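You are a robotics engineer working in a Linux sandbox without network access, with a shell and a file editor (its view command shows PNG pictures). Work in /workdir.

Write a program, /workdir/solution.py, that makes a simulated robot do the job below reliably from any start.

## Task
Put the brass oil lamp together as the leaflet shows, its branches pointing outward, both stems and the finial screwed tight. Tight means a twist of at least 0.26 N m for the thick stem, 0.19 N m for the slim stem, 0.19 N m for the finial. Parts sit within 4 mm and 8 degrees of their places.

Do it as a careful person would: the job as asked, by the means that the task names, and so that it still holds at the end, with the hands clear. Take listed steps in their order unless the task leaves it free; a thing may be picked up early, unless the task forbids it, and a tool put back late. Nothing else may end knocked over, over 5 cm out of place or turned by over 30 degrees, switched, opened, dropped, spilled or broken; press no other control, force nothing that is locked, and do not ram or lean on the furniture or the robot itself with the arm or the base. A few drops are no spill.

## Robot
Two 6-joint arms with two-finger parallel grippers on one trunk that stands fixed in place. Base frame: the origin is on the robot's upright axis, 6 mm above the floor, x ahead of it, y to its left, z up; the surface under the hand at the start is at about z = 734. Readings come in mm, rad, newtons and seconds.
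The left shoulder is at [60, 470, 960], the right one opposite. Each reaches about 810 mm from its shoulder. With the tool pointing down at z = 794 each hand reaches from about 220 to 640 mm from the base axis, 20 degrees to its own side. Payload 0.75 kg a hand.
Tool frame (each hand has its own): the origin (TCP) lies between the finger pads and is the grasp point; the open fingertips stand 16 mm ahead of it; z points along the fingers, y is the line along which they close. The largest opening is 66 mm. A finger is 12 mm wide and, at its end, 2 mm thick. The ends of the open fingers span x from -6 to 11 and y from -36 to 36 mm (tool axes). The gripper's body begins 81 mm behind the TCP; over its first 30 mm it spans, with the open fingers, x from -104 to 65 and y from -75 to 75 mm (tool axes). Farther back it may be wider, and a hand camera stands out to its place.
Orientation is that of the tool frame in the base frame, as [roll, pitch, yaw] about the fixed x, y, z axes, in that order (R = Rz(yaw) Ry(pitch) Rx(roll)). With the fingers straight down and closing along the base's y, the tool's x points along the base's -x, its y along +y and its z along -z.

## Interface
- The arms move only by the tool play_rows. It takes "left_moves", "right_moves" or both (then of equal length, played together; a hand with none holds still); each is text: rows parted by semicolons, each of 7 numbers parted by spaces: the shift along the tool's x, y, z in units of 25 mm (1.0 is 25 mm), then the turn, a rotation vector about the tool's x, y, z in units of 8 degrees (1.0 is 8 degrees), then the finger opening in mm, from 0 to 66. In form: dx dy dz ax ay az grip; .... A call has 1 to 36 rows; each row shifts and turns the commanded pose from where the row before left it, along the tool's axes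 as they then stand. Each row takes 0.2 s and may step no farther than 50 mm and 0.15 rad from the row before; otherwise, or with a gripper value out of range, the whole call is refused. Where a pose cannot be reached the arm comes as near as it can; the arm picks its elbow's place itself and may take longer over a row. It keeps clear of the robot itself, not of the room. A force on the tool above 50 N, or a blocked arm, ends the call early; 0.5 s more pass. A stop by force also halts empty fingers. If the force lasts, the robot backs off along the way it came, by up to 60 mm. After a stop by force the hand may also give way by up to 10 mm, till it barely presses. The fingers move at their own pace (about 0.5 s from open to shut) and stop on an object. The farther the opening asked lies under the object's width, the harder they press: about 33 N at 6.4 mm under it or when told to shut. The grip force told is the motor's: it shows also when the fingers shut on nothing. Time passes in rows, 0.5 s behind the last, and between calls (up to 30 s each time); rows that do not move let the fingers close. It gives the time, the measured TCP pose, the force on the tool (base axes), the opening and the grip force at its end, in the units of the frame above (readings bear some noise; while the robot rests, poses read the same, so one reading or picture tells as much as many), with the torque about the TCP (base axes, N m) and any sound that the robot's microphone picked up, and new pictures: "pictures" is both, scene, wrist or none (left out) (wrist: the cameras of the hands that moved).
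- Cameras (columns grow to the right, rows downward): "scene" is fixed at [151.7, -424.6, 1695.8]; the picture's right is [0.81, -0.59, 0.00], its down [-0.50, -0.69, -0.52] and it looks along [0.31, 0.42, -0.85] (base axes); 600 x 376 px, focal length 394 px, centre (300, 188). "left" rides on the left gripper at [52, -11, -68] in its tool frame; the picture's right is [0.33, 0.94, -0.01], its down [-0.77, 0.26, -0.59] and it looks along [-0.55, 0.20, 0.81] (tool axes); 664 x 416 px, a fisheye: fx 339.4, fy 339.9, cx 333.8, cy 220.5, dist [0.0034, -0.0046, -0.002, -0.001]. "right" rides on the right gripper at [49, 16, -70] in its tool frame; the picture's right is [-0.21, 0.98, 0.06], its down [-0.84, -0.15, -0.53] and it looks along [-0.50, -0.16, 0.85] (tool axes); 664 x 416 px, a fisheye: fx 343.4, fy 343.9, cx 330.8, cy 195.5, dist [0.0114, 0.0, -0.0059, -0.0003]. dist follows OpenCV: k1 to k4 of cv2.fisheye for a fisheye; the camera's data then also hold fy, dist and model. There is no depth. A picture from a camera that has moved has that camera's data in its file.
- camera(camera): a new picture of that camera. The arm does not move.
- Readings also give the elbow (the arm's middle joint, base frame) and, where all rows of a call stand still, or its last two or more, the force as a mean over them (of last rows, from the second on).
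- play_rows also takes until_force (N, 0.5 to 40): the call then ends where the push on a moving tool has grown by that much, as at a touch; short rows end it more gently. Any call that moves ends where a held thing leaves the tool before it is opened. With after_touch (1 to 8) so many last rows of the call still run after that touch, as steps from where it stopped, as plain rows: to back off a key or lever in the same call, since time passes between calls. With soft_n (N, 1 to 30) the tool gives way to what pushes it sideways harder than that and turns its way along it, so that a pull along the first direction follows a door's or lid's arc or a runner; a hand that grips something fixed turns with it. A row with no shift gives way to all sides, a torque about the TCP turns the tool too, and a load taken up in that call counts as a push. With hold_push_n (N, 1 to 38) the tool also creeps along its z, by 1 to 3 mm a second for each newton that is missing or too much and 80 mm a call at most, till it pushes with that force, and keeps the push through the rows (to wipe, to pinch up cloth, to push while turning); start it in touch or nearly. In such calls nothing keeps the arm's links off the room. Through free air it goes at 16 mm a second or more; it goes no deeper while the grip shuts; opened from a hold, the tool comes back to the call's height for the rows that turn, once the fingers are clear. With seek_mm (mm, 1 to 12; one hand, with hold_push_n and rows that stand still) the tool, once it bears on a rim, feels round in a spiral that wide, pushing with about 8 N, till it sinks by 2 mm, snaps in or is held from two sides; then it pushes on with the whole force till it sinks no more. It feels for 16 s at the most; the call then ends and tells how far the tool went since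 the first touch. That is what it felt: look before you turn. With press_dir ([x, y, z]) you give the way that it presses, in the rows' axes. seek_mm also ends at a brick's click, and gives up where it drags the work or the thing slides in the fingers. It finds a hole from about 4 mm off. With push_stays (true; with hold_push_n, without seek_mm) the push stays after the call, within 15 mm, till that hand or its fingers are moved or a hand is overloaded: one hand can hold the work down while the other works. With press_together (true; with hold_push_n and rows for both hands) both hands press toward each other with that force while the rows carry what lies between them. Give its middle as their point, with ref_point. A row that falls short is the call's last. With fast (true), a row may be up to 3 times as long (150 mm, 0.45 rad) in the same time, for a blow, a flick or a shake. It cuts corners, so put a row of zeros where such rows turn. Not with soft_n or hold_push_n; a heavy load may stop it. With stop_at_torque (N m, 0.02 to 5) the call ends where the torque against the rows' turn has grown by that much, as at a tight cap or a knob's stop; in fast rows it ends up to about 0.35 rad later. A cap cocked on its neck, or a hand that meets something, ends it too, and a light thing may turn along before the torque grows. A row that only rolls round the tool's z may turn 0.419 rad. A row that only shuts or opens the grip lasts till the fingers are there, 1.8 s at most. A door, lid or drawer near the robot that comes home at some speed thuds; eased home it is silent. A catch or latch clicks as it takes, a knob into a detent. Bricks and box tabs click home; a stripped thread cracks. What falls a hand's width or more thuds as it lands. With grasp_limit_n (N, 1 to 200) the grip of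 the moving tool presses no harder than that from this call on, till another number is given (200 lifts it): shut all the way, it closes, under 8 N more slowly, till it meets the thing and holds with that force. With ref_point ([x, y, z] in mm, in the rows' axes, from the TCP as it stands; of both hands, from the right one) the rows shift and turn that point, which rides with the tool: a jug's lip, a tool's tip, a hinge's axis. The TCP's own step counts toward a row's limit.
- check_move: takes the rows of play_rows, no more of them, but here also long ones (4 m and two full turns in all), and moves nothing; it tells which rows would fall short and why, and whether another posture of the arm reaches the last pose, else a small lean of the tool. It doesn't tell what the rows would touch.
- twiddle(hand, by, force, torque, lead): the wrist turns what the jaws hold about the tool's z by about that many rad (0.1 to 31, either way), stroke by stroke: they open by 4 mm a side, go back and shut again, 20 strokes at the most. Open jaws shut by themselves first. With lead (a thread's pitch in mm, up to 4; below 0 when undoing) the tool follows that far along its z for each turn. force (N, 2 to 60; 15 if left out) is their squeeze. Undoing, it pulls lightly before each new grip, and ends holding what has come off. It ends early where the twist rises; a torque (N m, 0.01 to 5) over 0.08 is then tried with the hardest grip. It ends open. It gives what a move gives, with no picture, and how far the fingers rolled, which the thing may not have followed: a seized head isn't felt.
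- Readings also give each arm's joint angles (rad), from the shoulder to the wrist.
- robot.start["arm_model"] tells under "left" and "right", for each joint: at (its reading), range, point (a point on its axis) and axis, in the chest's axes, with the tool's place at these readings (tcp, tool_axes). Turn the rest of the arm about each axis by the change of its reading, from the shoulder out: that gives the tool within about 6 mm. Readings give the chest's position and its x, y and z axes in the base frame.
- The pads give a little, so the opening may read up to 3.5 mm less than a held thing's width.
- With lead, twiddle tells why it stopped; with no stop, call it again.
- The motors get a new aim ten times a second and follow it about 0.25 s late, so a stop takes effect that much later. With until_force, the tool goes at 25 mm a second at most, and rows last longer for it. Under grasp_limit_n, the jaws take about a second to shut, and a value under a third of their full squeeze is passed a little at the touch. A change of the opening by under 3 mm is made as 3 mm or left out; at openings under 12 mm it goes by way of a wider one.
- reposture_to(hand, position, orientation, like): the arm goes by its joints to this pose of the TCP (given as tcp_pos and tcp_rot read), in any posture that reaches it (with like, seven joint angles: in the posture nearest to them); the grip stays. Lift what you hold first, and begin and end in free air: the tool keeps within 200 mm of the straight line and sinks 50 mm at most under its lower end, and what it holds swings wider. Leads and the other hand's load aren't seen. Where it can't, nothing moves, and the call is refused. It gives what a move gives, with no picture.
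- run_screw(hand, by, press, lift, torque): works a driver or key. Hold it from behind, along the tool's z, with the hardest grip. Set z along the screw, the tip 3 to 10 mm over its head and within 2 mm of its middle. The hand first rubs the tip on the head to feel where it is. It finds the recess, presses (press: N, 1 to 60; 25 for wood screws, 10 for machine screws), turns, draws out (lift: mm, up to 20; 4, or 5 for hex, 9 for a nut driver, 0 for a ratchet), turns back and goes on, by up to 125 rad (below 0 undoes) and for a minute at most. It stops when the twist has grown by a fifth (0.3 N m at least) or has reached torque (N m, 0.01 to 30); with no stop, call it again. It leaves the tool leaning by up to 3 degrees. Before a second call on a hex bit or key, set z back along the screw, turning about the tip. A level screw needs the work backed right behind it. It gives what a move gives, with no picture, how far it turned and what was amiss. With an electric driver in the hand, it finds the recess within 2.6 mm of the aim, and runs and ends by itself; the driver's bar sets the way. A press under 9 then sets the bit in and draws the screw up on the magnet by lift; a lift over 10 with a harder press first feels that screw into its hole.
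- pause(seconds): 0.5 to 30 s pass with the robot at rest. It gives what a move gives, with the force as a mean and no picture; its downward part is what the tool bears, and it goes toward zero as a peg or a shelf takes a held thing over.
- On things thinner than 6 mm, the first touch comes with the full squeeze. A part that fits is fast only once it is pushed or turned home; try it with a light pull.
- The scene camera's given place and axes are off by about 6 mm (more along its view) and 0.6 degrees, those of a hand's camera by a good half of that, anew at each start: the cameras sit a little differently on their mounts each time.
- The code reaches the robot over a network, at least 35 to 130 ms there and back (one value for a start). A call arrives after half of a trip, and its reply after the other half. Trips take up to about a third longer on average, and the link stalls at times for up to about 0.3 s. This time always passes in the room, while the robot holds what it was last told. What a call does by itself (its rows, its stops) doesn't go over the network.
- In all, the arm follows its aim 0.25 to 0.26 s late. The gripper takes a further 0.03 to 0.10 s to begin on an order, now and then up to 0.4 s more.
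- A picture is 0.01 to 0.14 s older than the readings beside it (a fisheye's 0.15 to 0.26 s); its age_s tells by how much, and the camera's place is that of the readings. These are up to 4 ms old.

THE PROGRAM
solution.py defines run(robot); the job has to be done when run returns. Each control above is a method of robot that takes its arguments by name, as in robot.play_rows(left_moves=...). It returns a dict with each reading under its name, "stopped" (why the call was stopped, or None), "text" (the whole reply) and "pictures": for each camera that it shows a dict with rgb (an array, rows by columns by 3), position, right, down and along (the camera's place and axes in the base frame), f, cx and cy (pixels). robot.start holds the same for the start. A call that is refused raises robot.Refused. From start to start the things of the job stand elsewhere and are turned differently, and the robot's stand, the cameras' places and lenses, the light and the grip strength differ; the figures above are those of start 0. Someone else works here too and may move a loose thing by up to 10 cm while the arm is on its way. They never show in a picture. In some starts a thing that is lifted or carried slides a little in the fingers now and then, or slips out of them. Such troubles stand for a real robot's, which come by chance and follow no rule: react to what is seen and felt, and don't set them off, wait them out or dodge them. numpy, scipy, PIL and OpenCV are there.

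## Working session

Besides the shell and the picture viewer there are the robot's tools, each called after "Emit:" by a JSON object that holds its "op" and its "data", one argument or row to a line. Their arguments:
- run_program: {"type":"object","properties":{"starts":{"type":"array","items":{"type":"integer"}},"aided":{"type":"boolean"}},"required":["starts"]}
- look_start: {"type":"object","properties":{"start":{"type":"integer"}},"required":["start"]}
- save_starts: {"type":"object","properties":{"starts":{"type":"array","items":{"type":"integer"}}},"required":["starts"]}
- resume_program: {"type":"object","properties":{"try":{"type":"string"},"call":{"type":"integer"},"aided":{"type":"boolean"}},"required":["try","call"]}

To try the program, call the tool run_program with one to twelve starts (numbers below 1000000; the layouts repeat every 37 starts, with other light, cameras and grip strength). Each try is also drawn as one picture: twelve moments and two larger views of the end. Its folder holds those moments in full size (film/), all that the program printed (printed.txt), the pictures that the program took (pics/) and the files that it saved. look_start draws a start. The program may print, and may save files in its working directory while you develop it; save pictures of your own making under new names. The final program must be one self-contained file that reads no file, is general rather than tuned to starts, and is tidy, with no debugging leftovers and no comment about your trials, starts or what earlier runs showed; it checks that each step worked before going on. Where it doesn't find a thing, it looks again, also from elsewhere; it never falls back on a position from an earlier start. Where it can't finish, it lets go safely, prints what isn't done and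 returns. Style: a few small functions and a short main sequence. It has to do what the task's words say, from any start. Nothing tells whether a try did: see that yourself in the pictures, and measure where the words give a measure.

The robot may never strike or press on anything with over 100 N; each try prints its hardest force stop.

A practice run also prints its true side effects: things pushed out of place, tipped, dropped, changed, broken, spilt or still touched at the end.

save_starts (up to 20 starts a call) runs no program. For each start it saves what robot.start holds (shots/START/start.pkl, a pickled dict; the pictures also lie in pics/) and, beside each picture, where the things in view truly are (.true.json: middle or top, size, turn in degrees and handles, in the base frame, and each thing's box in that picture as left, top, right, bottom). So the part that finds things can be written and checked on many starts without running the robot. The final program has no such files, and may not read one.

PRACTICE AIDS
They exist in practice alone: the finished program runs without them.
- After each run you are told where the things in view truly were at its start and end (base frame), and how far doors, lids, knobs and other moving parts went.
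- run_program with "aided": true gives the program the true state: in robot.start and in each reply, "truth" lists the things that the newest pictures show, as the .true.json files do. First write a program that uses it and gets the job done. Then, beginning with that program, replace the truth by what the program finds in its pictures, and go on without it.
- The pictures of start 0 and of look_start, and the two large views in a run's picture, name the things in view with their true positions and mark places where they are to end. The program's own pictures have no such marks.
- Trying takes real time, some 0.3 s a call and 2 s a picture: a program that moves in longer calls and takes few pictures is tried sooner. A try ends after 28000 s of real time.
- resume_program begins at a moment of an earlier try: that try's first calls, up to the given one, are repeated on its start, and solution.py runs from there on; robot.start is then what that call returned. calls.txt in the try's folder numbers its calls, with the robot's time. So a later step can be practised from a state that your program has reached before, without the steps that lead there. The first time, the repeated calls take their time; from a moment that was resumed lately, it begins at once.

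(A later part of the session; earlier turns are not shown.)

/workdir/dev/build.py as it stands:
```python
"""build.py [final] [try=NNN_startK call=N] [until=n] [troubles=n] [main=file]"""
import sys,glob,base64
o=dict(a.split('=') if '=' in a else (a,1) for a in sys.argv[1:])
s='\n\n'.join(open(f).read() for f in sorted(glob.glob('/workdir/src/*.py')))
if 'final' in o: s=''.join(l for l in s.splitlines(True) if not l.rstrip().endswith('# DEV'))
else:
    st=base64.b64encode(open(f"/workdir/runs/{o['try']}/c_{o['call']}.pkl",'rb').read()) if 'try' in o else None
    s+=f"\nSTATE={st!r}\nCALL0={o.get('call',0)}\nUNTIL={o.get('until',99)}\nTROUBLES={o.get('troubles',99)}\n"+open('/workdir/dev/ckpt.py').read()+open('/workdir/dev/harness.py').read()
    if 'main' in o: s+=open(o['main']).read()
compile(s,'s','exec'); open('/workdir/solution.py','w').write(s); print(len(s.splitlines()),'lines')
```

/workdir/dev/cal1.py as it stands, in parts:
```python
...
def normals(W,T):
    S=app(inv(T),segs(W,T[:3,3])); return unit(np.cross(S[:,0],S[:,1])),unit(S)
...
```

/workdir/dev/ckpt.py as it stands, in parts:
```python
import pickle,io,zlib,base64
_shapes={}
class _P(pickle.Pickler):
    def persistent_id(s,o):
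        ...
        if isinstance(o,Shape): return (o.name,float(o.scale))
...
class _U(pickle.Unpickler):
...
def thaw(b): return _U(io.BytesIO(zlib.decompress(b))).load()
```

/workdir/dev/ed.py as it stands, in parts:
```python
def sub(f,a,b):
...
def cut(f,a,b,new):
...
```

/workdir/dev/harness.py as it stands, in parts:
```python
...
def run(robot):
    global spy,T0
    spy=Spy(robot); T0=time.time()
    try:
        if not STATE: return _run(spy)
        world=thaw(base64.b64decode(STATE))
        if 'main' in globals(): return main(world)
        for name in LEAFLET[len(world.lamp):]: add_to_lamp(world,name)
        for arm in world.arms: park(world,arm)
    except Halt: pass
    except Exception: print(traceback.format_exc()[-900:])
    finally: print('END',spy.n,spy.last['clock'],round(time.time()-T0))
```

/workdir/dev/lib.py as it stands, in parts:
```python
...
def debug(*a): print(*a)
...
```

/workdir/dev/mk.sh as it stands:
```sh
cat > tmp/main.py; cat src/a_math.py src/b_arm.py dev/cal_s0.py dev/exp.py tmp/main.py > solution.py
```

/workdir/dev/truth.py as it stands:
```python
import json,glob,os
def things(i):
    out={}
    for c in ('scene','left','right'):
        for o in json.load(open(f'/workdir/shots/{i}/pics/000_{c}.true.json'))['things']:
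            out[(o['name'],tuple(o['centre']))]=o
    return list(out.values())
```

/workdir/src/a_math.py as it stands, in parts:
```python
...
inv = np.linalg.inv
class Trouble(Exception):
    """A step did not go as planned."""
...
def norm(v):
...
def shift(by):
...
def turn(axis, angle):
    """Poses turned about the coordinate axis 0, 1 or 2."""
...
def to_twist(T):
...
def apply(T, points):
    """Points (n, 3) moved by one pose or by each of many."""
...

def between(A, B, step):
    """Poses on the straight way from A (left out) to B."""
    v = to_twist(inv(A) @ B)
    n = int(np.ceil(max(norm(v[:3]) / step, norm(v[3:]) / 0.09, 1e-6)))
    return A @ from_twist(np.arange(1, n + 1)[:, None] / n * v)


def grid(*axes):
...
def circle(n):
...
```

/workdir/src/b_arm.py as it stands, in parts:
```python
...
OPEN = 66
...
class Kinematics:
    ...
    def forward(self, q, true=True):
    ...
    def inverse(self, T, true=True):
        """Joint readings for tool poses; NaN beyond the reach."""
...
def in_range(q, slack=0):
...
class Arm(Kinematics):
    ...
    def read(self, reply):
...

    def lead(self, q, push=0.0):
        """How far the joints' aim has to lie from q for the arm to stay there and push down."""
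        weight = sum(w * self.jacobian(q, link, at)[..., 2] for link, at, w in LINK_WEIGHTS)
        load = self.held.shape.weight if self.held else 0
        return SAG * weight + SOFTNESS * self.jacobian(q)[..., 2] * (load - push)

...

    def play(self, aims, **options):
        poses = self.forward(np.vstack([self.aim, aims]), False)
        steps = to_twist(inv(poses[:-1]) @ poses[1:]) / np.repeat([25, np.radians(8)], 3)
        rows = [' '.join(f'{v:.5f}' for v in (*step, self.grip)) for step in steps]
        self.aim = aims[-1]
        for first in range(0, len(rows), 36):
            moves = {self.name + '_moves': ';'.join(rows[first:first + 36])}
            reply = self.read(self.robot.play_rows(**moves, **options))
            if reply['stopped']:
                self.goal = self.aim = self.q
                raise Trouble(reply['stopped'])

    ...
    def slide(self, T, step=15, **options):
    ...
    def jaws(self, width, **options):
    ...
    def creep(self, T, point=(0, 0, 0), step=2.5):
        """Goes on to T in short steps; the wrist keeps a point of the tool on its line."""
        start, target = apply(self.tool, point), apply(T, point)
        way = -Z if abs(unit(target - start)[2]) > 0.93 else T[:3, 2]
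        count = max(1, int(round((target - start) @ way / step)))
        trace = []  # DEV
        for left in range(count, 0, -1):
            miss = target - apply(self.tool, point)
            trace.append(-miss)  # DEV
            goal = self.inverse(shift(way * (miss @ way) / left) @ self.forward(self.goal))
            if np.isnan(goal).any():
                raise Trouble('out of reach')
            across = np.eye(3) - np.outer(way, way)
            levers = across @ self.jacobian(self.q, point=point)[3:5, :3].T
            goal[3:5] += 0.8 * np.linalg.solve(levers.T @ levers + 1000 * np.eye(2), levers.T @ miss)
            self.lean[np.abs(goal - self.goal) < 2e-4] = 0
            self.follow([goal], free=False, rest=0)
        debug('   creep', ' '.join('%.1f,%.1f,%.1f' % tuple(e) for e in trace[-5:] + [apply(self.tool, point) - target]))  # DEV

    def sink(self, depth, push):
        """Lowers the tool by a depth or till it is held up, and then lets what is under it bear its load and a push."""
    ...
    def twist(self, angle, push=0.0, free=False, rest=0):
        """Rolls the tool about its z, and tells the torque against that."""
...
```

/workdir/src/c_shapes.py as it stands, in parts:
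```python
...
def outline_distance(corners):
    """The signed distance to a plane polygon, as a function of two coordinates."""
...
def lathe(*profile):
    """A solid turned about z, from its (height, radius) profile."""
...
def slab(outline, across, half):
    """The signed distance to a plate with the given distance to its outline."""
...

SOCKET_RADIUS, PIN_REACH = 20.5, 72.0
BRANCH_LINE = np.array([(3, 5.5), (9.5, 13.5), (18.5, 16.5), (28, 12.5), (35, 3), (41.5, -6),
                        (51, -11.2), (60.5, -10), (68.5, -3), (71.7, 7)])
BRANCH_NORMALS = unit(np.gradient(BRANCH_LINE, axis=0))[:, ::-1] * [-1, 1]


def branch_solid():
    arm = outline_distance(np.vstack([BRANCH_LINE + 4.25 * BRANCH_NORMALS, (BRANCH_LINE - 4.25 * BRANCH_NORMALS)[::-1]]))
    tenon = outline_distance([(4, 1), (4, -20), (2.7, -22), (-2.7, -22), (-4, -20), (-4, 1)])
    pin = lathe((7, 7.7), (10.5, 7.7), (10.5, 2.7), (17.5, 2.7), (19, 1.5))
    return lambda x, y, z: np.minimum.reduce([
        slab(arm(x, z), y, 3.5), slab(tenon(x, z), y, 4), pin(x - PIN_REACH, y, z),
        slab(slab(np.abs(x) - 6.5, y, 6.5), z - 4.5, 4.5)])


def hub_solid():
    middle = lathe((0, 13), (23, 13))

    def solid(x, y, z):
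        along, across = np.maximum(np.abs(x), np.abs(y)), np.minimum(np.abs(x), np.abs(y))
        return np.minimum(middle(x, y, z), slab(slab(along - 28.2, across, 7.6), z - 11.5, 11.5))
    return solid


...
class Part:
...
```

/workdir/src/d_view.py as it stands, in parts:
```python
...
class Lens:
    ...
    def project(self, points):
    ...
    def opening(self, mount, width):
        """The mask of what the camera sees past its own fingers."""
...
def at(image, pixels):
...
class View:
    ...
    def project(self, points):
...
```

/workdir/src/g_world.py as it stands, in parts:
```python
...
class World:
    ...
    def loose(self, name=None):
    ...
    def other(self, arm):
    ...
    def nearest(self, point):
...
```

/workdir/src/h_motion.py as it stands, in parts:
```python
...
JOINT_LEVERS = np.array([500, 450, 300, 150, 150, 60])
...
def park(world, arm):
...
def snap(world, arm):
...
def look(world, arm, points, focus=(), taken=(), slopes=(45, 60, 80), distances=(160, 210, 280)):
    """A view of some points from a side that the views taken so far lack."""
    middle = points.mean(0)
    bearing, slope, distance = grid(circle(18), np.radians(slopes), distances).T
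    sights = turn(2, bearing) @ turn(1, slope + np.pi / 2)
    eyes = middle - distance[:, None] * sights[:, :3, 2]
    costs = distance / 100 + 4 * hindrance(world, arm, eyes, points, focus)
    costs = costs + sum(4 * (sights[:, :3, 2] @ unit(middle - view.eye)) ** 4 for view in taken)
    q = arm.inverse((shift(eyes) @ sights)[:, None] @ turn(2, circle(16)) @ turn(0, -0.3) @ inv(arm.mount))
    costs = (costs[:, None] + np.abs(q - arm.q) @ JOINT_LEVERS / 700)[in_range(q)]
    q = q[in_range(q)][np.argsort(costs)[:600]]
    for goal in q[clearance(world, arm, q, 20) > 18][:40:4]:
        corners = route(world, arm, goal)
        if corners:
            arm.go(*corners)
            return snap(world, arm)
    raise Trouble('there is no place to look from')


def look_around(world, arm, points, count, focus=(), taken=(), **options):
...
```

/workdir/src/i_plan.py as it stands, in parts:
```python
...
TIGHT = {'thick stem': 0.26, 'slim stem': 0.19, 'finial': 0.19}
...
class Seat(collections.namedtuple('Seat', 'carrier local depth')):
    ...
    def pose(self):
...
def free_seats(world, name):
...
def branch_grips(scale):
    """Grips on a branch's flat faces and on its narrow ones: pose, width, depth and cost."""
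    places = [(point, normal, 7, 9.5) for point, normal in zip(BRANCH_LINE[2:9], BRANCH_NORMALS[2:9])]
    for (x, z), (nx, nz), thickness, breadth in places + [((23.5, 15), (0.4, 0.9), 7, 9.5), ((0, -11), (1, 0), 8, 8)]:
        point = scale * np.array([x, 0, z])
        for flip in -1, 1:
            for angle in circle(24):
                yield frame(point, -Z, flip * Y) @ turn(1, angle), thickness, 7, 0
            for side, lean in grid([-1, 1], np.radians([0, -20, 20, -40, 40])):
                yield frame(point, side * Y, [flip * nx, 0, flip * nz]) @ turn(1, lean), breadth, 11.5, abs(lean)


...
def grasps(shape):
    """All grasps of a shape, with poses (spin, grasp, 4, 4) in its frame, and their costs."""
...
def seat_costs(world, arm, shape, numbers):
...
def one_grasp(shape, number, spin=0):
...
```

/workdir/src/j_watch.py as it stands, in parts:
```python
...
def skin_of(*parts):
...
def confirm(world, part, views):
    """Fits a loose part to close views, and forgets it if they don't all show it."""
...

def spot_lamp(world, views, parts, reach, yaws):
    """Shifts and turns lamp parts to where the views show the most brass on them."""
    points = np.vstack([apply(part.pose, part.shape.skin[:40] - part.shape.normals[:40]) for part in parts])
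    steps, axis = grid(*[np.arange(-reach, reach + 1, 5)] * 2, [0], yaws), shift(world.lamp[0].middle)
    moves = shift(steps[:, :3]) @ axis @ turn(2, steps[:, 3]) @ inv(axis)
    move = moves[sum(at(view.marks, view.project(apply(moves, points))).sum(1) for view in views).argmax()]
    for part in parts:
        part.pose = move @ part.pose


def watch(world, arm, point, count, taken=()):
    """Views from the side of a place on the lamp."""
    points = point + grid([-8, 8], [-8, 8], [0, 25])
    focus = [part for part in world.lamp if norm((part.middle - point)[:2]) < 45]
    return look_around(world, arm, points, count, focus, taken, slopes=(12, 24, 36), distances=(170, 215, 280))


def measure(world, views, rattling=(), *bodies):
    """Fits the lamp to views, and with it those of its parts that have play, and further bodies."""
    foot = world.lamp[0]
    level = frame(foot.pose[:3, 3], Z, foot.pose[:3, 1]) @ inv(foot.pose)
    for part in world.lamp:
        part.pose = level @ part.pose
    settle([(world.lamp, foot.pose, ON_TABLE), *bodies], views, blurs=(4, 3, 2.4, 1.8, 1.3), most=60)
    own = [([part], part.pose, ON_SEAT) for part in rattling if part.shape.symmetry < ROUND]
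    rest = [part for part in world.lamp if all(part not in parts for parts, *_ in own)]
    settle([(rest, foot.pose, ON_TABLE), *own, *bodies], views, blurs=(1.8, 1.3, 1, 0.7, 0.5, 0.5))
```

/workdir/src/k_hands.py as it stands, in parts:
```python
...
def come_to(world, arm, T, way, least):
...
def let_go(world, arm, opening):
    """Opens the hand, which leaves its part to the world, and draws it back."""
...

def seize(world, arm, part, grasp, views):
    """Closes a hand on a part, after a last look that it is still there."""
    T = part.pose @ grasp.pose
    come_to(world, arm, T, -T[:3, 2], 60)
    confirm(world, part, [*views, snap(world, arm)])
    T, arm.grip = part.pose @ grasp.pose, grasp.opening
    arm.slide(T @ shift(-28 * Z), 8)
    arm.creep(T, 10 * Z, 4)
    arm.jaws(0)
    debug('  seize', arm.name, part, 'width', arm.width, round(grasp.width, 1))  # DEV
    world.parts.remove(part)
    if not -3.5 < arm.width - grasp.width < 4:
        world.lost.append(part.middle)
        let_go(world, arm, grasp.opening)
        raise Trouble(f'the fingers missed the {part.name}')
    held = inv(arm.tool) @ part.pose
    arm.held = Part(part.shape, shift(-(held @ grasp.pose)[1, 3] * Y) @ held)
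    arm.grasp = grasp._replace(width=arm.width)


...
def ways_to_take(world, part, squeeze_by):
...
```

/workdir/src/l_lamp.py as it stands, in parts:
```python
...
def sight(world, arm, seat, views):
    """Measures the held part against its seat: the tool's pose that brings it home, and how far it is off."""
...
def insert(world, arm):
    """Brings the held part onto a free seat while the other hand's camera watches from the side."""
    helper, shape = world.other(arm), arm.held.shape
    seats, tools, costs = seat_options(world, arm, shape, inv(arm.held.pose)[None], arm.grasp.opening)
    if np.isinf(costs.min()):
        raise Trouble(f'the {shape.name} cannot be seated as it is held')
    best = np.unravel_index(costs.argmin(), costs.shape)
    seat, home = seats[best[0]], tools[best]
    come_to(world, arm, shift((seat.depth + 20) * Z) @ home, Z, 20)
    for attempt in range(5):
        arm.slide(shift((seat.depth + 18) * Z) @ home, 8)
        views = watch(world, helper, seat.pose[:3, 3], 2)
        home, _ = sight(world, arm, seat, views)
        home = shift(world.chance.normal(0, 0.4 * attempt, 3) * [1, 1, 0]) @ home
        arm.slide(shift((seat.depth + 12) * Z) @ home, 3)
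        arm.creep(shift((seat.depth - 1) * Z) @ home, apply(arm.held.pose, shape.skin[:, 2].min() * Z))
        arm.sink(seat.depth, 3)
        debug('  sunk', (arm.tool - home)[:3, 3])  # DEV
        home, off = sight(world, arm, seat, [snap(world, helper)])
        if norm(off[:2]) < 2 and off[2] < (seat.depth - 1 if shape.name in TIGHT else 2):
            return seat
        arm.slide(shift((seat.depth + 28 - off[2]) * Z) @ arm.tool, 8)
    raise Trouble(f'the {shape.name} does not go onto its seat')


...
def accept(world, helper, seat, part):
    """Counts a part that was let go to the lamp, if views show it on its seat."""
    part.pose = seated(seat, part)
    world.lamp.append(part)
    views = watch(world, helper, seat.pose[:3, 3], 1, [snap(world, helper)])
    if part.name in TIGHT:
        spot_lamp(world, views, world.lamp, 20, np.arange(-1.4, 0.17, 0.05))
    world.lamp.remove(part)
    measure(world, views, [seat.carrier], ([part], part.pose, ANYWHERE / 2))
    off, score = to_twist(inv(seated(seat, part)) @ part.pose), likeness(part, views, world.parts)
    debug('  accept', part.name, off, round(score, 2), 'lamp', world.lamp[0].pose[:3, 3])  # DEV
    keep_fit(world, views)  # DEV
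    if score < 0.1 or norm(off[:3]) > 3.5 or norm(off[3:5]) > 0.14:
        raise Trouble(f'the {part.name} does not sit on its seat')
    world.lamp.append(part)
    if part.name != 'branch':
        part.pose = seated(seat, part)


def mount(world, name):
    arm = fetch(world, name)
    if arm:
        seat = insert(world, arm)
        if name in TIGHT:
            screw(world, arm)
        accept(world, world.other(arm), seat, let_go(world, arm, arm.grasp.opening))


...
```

```bash
cd /workdir && python3 - <<'E'
import sys; sys.path.insert(0,'/workdir/dev')
from ed import *
cut('c_shapes.py','SOCKET_RADIUS, PIN','BRANCH_NORMALS =','''SOCKET_RADIUS, PIN_REACH = 20.5, 71.7
BRANCH_LINE = np.array([(3, 5.5), (9.6, 13.3), (18.6, 16.5), (27.9, 12.4), (35, 3), (41.7, -5.8),
                        (51, -10.9), (60.6, -9.9), (68.5, -3.1), (71.6, 7)])
''')
cut('c_shapes.py','def branch_solid','def hub_solid','''def branch_solid():
    arm = outline_distance(np.vstack([BRANCH_LINE + 4.4 * BRANCH_NORMALS, (BRANCH_LINE - 4.4 * BRANCH_NORMALS)[::-1]]))
    half = [(6.1, 8.9), (6.1, -0.4), (4, -0.4), (4, -20.6), (3, -22.1)]
    tenon = outline_distance(half + [(-x, z) for x, z in half[::-1]])
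    pin = lathe((7.3, 7.7), (9.8, 7.7), (9.8, 2.8), (17.7, 2.8), (19.2, 1.5))
    return lambda x, y, z: np.minimum(slab(np.minimum(arm(x, z), tenon(x, z)), y, 3.5), pin(x - PIN_REACH, y, z))


''')
cut('i_plan.py','SEATS = ','TIGHT = ','''SEATS = {'drip dish': ('foot', [shift(33.7 * Z)], 27), 'thick stem': ('foot', [shift(50.8 * Z)], 9),
         'hub': ('thick stem', [shift(57 * Z)], 31), 'slim stem': ('thick stem', [shift(79.7 * Z)], 9),
         'branch': ('hub', turn(2, circle(4)) @ shift([SOCKET_RADIUS, 0, 23.5]), 23),
         'cup': ('branch', [shift([PIN_REACH, 0, 9.8])], 10),
         'spouted dish': ('slim stem', [shift(72.5 * Z)], 26), 'finial': ('slim stem', [shift(90 * Z)], 9)}
''')
cut('b_arm.py','    def play(','        rows = ','''    def play(self, aims, **options):
        poses = self.forward(np.vstack([self.aim, aims]), False)
        poses = np.concatenate([poses[:1], *(between(A, B, 48, 0.145) for A, B in zip(poses, poses[1:]))])
        steps = to_twist(inv(poses[:-1]) @ poses[1:]) / np.repeat([25, np.radians(8)], 3)
''')
sub('a_math.py','def between(A, B, step):','def between(A, B, step, angle=0.09):')
sub('a_math.py','norm(v[3:]) / 0.09','norm(v[3:]) / angle')
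sub('b_arm.py','goal[3:5] += 0.8 * np','gain = max(0.45, 0.9 - 0.2 * (count - left))\n            goal[3:5] += gain * np')
cut('h_motion.py','    q = arm.inverse((shift(eyes)','    q = q[in_range','''    rolls = turn(2, circle(16)) @ turn(0, -0.28)
    cameras = (shift(eyes) @ sights)[:, None] @ rolls
    framed = at(arm.lens.opening(arm.mount, OPEN), arm.lens.project(apply(inv(cameras), points))).mean(-1)
    q = arm.inverse(cameras @ inv(arm.mount))
    costs = (costs[:, None] - 5 * framed + np.abs(q - arm.q) @ JOINT_LEVERS / 700)[in_range(q)]
''')
cut('j_watch.py','def watch','def measure','''def watch(world, arm, seat, part, count, taken=()):
    """Views from the side of a seat on the lamp and of the part that is meant for it."""
    points = np.vstack([skin_of(part), apply(seat.pose, grid([-6, 6], [-6, 6], [-8, 15]))])
    return look_around(world, arm, points, count, [seat.carrier, part], taken, slopes=(10, 22, 34), distances=(170, 215, 280))


''')
sub('l_lamp.py','watch(world, helper, seat.pose[:3, 3], 2)','watch(world, helper, seat, arm.carried(), 2)')
sub('l_lamp.py','watch(world, helper, seat.pose[:3, 3], 1,','watch(world, helper, seat, part, 1,')
sub('b_arm.py','    def lead(','''    def carried(self):
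        """The held part, placed in the room."""
        return Part(self.held.shape, self.tool @ self.held.pose)

    def lead(''')
import re
for f in ('k_hands.py','l_lamp.py'):
    s=open('/workdir/src/'+f).read(); s=re.sub(r'Part\((\w+)\.held\.shape, \1\.tool @ \1\.held\.pose\)',r'\1.carried()',s); open('/workdir/src/'+f,'w').write(s)
cut('l_lamp.py',"        if norm(off[:2]) < 2 and","        arm.slide(shift((seat.depth + 28",'''        if shape.name not in TIGHT and 2 < off[2] < seat.depth - 5:
            arm.sink(off[2], 9)
            home, off = sight(world, arm, seat, [snap(world, helper)])
        if norm(off[:2]) < 3.5 and off[2] < (seat.depth - 2.5 if shape.name in TIGHT else 2.5):
            return seat
''')
sub('dev/harness.py','print(traceback.format_exc()[-900:])',"print(' > '.join(f'{f.name}:{f.lineno}' for f in traceback.extract_tb(sys.exc_info()[2])),traceback.format_exc()[-330:])")
E
grep '^==' runs/025_start0/printed.txt; python3 dev/build.py try=025_start0 call=762 until=15 troubles=2
```

```text
== 596 branch t=984 real=0
== 651 branch t=1065 real=90
== 762 branch t=1246 real=330
1825 lines
```

Emit:
{"op": "resume_program", "data": {
  "try": "025_start0",
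  "call": 762,
  "aided": true
}}

```text
start 0: the program ran to its end; ended at 1583 s after 202 calls; force stops 0; side effects: none; picture: runs/026_start0/film.png
truly, at the start (base frame, mm): lamp foot middle [482.0, 23.0, 766.0], turned -68.0 degrees; drip dish middle [561.0, 451.0, 757.0], turned 36.0 degrees; lamp hub middle [417.0, 498.0, 759.0], turned -95.0 degrees; spouted oil dish middle [569.0, 333.0, 757.0], turned -70.0 degrees; lamp branch middle [359.0, -287.0, 752.0], turned 5.0 degrees; oil cup middle [357.0, -231.0, 763.0], turned -176.0 degrees; lamp branch middle [484.0, -286.0, 753.0], turned -79.0 degrees; oil cup middle [448.0, -210.0, 763.0], turned 23.0 degrees; lamp branch middle [498.0, -422.0, 741.0], turned 178.0 degrees; oil cup middle [522.0, -144.0, 763.0], turned 25.0 degrees; lamp branch middle [584.0, -301.0, 753.0], turned 83.0 degrees; oil cup middle [587.0, -180.0, 763.0], turned -43.0 degrees; thick stem middle [298.0, 405.0, 765.0], turned 165.0 degrees; slim stem middle [439.0, 349.0, 760.0], turned 37.0 degrees; finial middle [397.0, 276.0, 758.0], turned -60.0 degrees; stem board middle [439.0, 381.0, 746.0], turned -92.0 degrees
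truly, at the end (base frame, mm): lamp foot middle [373.0, 87.0, 766.0], turned -67.0 degrees; drip dish middle [373.0, 88.0, 780.0], turned 139.0 degrees; lamp hub middle [373.0, 88.0, 859.0], turned -44.0 degrees; spouted oil dish middle [569.0, 333.0, 757.0], turned -70.0 degrees; lamp branch middle [331.0, 45.0, 869.0], turned -134.0 degrees; oil cup middle [357.0, -231.0, 763.0], turned -176.0 degrees; lamp branch middle [415.0, 131.0, 869.0], turned 46.0 degrees; oil cup middle [448.0, -210.0, 763.0], turned 23.0 degrees; lamp branch middle [330.0, 130.0, 869.0], turned 136.0 degrees; oil cup middle [522.0, -144.0, 763.0], turned 25.0 degrees; lamp branch middle [450.0, -477.0, 741.0], turned 98.0 degrees; oil cup middle [587.0, -180.0, 763.0], turned -43.0 degrees; thick stem middle [373.0, 87.0, 835.0], turned -101.0 degrees; slim stem middle [373.0, 87.0, 922.0], turned -92.0 degrees; finial middle [397.0, 276.0, 758.0], turned -60.0 degrees; branch board middle [498.0, -249.0, 755.0], turned -85.0 degrees
792   confirm <branch [459.1 -56.7 848.2] tilt 31.3> 0.67 0.83
799    creep -1.2,11.7,18.2 -2.2,9.0,14.5 -1.4,6.8,11.5 -0.6,4.4,6.9 0.1,1.5,3.9 -0.7,0.1,-0.2
800   seize left <branch [459.1 -56.7 848.2] tilt 31.3> width 7.9 7.3
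816   in hand [ 0.5  -0.28 -0.09  0.    0.01 -0.01] off [ 1.82 -0.88 44.21  0.   -0.02] like 0.96 lamp [378.45  86.48 733.44]
821    creep -0.7,1.5,10.2 -0.0,-0.4,9.0 0.0,-0.4,6.7 0.2,-0.7,4.4 -0.8,0.2,-1.0
829   sunk [ 0.31 -0.29  0.59]
833   in hand [-0.28  0.35  0.43 -0.    0.    0.  ] off [-0.13 -0.85 -0.11 -0.01  0.  ] like 0.80 lamp [378.7   85.75 733.78]
842   accept branch [ 0.43 -0.34  0.55  0.01  0.04  0.02] 0.93 lamp [378.89  87.94 733.75]
== 842 branch t=1384 real=155
849   confirm <branch [ 589.1 -303.   755.1] tilt 90.7> 0.98 0.96
853   confirm <branch [ 588.8 -303.   755.3] tilt 90.9> 0.98 0.96
860    creep -2.1,1.7,22.3 1.4,1.2,20.2 0.5,0.7,15.4 -2.8,-2.1,6.7 -0.7,-0.2,5.4 -0.1,0.1,-1.0
861   seize right <branch [ 588.8 -303.   755.3] tilt 90.9> width 11.5 10.0
866   in hand [ 0.43  0.41  0.21 -0.   -0.01 -0.02]
872   set down [ 2.28 -0.12  0.85]
== 875 branch t=1449 real=208
881   confirm <branch [541.5 -30.2 742.2] tilt 89.6> 0.98 0.95
885   confirm <branch [541.3 -30.3 742.4] tilt 90.3> 0.99 0.96
892    creep -1.3,0.5,23.2 -1.0,-0.1,19.0 -1.0,-0.2,13.0 1.8,-0.5,10.5 1.4,0.2,5.2 2.3,2.0,2.4
893   seize right <branch [541.3 -30.3 742.4] tilt 90.3> width 13.0 10.0
897   in hand [ 1.87  0.94  1.86 -0.02 -0.01  0.03]
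902   set down [ 1.44  1.63 -0.6 ]
== 905 branch t=1493 real=246
911   confirm <branch [ 448.7 -479.2  741.4] tilt 88.9> 0.9 0.85
914   confirm <branch [ 448.9 -479.1  741.6] tilt 89.3> 0.95 0.97
921    creep 0.2,1.5,24.5 0.5,-0.1,20.4 0.9,-0.0,15.5 0.1,-0.0,10.2 -0.3,-0.1,5.1 0.6,0.1,-0.5
922   seize right <branch [ 448.9 -479.1  741.6] tilt 89.3> width 14.0 10.0
branch: the fingers missed the branch; trying again
   at 925 ['mount', 'fetch', 'relocate', 'pick', 'seize']
== 925 branch t=1518 real=265
943    branch        [0.96 0.96] <branch [ 450.7 -477.9  741.6] tilt 89.5> 1420
949   confirm <branch [ 450.7 -477.9  741.6] tilt 88.9> 0.89 0.94
952   confirm <branch [ 450.8 -477.6  741.7] tilt 89.2> 0.92 0.94
960    creep -0.3,0.5,20.3 -0.5,0.6,16.2 1.1,-0.0,14.1 0.9,-0.1,8.8 -0.4,-0.4,3.9 -0.8,-0.3,-0.4
961   seize right <branch [ 450.8 -477.6  741.7] tilt 89.2> width 14.0 10.0
branch: the fingers missed the branch; trying again
   at 964 ['mount', 'fetch', 'relocate', 'pick', 'seize']
END 964 1583.2 312
```

```bash
cd /workdir && cat > tmp/t1.py <<'E'
import sys; sys.path.insert(0,'dev')
from lib import *
W=thaw(open('runs/026_start0/c_842.pkl','rb').read()); part=W.loose('branch')[0]; G,c=grasps(part.shape)
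print([s.pose[:3,0] for s in free_seats(W,'branch')])
for a in W.arms:
    f=c+seat_costs(W,a,part.shape,slice(None)); print(a.name,np.isfinite(f).sum())
    for k in np.argsort(f)[:12]:
        if np.isfinite(f[k]): print('  ',round(f[k],1),G.pose[0,k,:3,3],G.pose[0,k,:3,2],G.pose[0,k,:3,0],G.opening[k].round())
op=ways_to_take(W,part,0); print({a.name:len(o[0]) for a,o in op.items()})
E
python3 tmp/t1.py
```

```text
[array([ 0.71, -0.71, -0.  ])]
left 0
right 8
   7.7 [ 75.08 -10.1    1.66] [-0.35  0.77 -0.54] [0.42 0.64 0.64] 28.0
   7.8 [76.75 -7.52  4.23] [-0.35  0.77 -0.54] [-0.42 -0.64 -0.64] 28.0
   8.0 [ 75.08 -10.1    1.66] [-0.35  0.77 -0.54] [0.42 0.64 0.64] 20.0
   8.1 [76.75 -7.52  4.23] [-0.35  0.77 -0.54] [-0.42 -0.64 -0.64] 20.0
   8.1 [ 68.94 -10.1   -8.  ] [-0.59  0.77 -0.26] [0.7  0.64 0.31] 28.0
   8.3 [71.74 -7.52 -6.76] [-0.59  0.77 -0.26] [-0.7  -0.64 -0.31] 28.0
   8.4 [ 68.94 -10.1   -8.  ] [-0.59  0.77 -0.26] [0.7  0.64 0.31] 20.0
   8.5 [71.74 -7.52 -6.76] [-0.59  0.77 -0.26] [-0.7  -0.64 -0.31] 20.0
{'right': 31}
```

```bash
cd /workdir && python3 - <<'E'
import sys; sys.path.insert(0,'/workdir/dev')
from ed import *
cut('k_hands.py','def seize','    held = inv(arm.tool) @ part.pose','''def close_on(world, arm, part, grasp):
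    T, arm.grip = part.pose @ grasp.pose, grasp.opening
    arm.slide(T @ shift(-28 * Z), 8)
    arm.creep(T, 10 * Z, 4)
    arm.jaws(0)
    debug('  seize', arm.name, part, 'width', arm.width, round(grasp.width, 1), 'tool z', T[:3, 2], 'at', grasp.pose[:3, 3].round())  # DEV
    if not -3.5 < arm.width - grasp.width < 4.5:
        let_go(world, arm, grasp.opening)
        raise Trouble(f'the fingers missed the {part.name}')


def seize(world, arm, part, grasp, views):
    """Closes a hand on a part, after a last look that it is still there."""
    T = part.pose @ grasp.pose
    come_to(world, arm, T, -T[:3, 2], 60)
    confirm(world, part, [*views, snap(world, arm)])
    close_on(world, arm, part, grasp)
    world.parts.remove(part)
''')
sub('i_plan.py','(point, normal, 7, 9.5)','(point, normal, 7.3, 11)')
sub('i_plan.py','(0.4, 0.9), 7, 9.5), ((0, -11), (1, 0), 8, 8)','(0.4, 0.9), 7.3, 11), ((0, -11), (1, 0), 7.3, 8)')
sub('l_lamp.py','''def mount(world, name):
''','''def turn_lamp(world):
    """Turns the lamp by its slim stem if a socket points straight away from the arm, whose wrist can't turn so far."""
    hub, stem = world.lamp[3:5]
    arm = world.nearest(hub.middle)
    away = (hub.middle - arm.shoulder) @ hub.pose[:3, :2]
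    angle = (np.pi / 4 - np.arctan2(away[1], away[0])) % (np.pi / 2)
    if abs(angle - np.pi / 4) < 0.42:
        park(world, world.other(arm))
        tools = stem.pose @ grasps(stem.shape)[0].pose[:, 0]
        grasp = one_grasp(stem.shape, 0, np.abs(arm.inverse(tools)[:, 5]).argmin())
        come_to(world, arm, stem.pose @ grasp.pose, Z, 60)
        close_on(world, arm, stem, grasp)
        arm.twist(angle)
        let_go(world, arm, OPEN)
        views = watch(world, world.other(arm), free_seats(world, 'branch')[0], hub, 2)
        spot_lamp(world, views)
        measure(world, views)
        debug('  turned', round(angle, 2), np.arctan2(*((hub.middle - arm.shoulder) @ hub.pose[:3, :2])[::-1]) % (np.pi / 2))  # DEV


def mount(world, name):
    if name == 'branch':
        turn_lamp(world)
''')
sub('l_lamp.py','spot_lamp(world, views, world.lamp, 20, np.arange(-1.4, 0.17, 0.05))','spot_lamp(world, views)')
cut('j_watch.py','def spot_lamp','def watch','''def spot_lamp(world, views, reach=20):
    """Shifts and turns the lamp to where the views show the most brass on it."""
    points = np.vstack([apply(part.pose, part.shape.skin[:40] - part.shape.normals[:40]) for part in world.lamp])
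    steps, axis = grid(*[np.arange(-reach, reach + 1, 5)] * 2, [0], np.arange(-1.4, 0.17, 0.05)), shift(world.lamp[0].middle)
    moves = shift(steps[:, :3]) @ axis @ turn(2, steps[:, 3]) @ inv(axis)
    move = moves[sum(at(view.marks, view.project(apply(moves, points))).sum(1) for view in views).argmax()]
    for part in world.lamp:
        part.pose = move @ part.pose


''')
sub('b_arm.py',"trace[-5:] + [apply","trace[-1:] + [apply")
E
python3 dev/build.py try=026_start0 call=842 until=15 troubles=2
```

```text
1850 lines
```

Emit:
{"op": "resume_program", "data": {
  "try": "026_start0",
  "call": 842,
  "aided": true
}}

```text
start 0: the program ran to its end; ended at 2282 s after 487 calls; force stops 0; side effects: lamp branch3 is still touched; picture: runs/027_start0/film.png
truly, at the start (base frame, mm): lamp foot middle [482.0, 23.0, 766.0], turned -68.0 degrees; drip dish middle [561.0, 451.0, 757.0], turned 36.0 degrees; lamp hub middle [417.0, 498.0, 759.0], turned -95.0 degrees; spouted oil dish middle [569.0, 333.0, 757.0], turned -70.0 degrees; lamp branch middle [359.0, -287.0, 752.0], turned 5.0 degrees; oil cup middle [357.0, -231.0, 763.0], turned -176.0 degrees; lamp branch middle [484.0, -286.0, 753.0], turned -79.0 degrees; oil cup middle [448.0, -210.0, 763.0], turned 23.0 degrees; lamp branch middle [498.0, -422.0, 741.0], turned 178.0 degrees; oil cup middle [522.0, -144.0, 763.0], turned 25.0 degrees; lamp branch middle [584.0, -301.0, 753.0], turned 83.0 degrees; oil cup middle [587.0, -180.0, 763.0], turned -43.0 degrees; thick stem middle [298.0, 405.0, 765.0], turned 165.0 degrees; slim stem middle [439.0, 349.0, 760.0], turned 37.0 degrees; finial middle [397.0, 276.0, 758.0], turned -60.0 degrees; stem board middle [439.0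, 381.0, 746.0], turned -92.0 degrees
truly, at the end (base frame, mm): lamp foot middle [373.0, 92.0, 766.0], turned -113.0 degrees; drip dish middle [373.0, 92.0, 780.0], turned 94.0 degrees; lamp hub middle [373.0, 93.0, 859.0], turned -91.0 degrees; spouted oil dish middle [569.0, 333.0, 757.0], turned -70.0 degrees; lamp branch middle [313.0, 94.0, 869.0], turned 179.0 degrees; oil cup middle [353.0, -228.0, 763.0], turned -177.0 degrees; lamp branch middle [434.0, 91.0, 869.0], turned -1.0 degrees; oil cup middle [444.0, -209.0, 763.0], turned 22.0 degrees; lamp branch middle [375.0, 153.0, 869.0], turned 89.0 degrees; oil cup middle [519.0, -143.0, 763.0], turned 24.0 degrees; lamp branch middle [492.0, 462.0, 836.0], turned 114.0 degrees; oil cup middle [584.0, -181.0, 763.0], turned -44.0 degrees; thick stem middle [373.0, 92.0, 835.0], turned -148.0 degrees; slim stem middle [373.0, 92.0, 922.0], turned -142.0 degrees; finial middle [397.0, 276.0, 758.0], turned -60.0 degrees; stem board middle [439.0, 381.0, 746.0], turned -92.0 degrees
ight <branch [ 589.1 -303.   755. ] tilt 90.6> width 12.6 11.5 tool z [-0.    0.05 -1.  ] at [ 65.  11. -10.]
892   confirm <branch [ 441.4 -120.2  866.3] tilt 57.5> 0.92 0.94
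895   confirm <branch [ 441.4 -120.5  866.6] tilt 57.8> 0.94 0.95
903    creep -3.4,1.0,2.3 -0.4,-0.3,-0.4
904   seize left <branch [ 441.4 -120.5  866.6] tilt 57.8> width 7.9 7.7 tool z [ 0.8  -0.27 -0.53] at [18.  0. 24.]
919   in hand [ 1.1  -0.03 -1.73 -0.01 -0.15 -0.03] off [ 1.01 -0.84 55.36 -0.    0.15] like 0.91 lamp [380.76  88.37 733.69]
922    creep -0.0,-0.1,4.7 0.6,0.4,1.6
924   sunk [-0.46 -0.82 17.16]
928   in hand [-0.08 -0.01 -0.13 -0.    0.   -0.  ] off [ 1.45 -0.9  17.08 -0.01  0.01] like 0.86 lamp [380.85  88.37 733.58]
935   in hand [-0.04 -0.38 -0.    0.    0.    0.  ] off [ 1.98 -0.63 14.8  -0.    0.01] like 0.94 lamp [380.72  87.99 733.9 ]
945   in hand [ 0.57  0.46 -0.16  0.   -0.   -0.  ] off [ 1.77  1.27 44.37  0.01 -0.01] like 0.83 lamp [380.44  87.99 734.18]
952    creep -0.1,2.0,2.5 -0.1,-0.1,0.6
956   sunk [-1.76 -1.91 17.  ]
960   in hand [ 0.02  0.21  0.15 -0.   -0.01  0.01] off [ 2.4  -1.51 16.83  0.01  0.01] like 0.91 lamp [380.25  87.59 734.15]
966   in hand [-0.   -0.2   0.17  0.   -0.01  0.01] off [ 3.17 -1.67 15.12  0.02  0.02] like 0.88 lamp [380.28  87.71 734.14]
976   in hand [-0.15  0.06 -0.43  0.01 -0.   -0.01] off [ 2.69 -1.53 44.74  0.01 -0.  ] like 0.84 lamp [380.64  88.27 733.96]
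983    creep -0.3,0.9,3.5 -0.2,-0.2,2.0
985   sunk [-1.82 -1.81 20.79]
989   in hand [-0.06 -0.16  0.22 -0.01 -0.    0.01] off [ 1.97 -1.32 20.48  0.01 -0.01] like 0.95 lamp [380.25  88.71 733.95]
1000   in hand [ 0.11  0.02 -0.12 -0.    0.   -0.01] off [ 2.13  1.63 46.21  0.01 -0.01] like 0.93 lamp [380.33  91.26 733.43]
1007    creep -0.2,-1.3,4.0 0.2,-2.4,2.5
1009   sunk [-0.24 -2.48 25.16]
1013   in hand [ 0.09 -0.09 -0.3  -0.   -0.01 -0.  ] off [ 1.09 -1.02 25.57  0.02 -0.01] like 0.91 lamp [380.    90.41 733.07]
1023   in hand [-0.24 -0.04  0.35 -0.    0.    0.  ] off [-0.07  6.49 44.7  -0.01 -0.01] like 0.94 lamp [379.64  91.55 733.89]
1029    creep -0.1,0.7,2.1 0.4,0.1,1.2
1031   sunk [ 1.28 -1.18 24.34]
1035   in hand [-0.28 -0.3   0.99 -0.    0.02  0.01] off [ 1.79  4.36 22.6   0.01 -0.02] like 0.90 lamp [379.48  91.62 734.38]
branch: the branch does not go onto its seat; trying again
   at 1036 ['mount', 'insert']
== 1036 branch t=1682 real=391
branch: no branch is to be seen; trying again
   at 1329 ['mount', 'fetch', 'search']
END 1329 2282.0 1070
```

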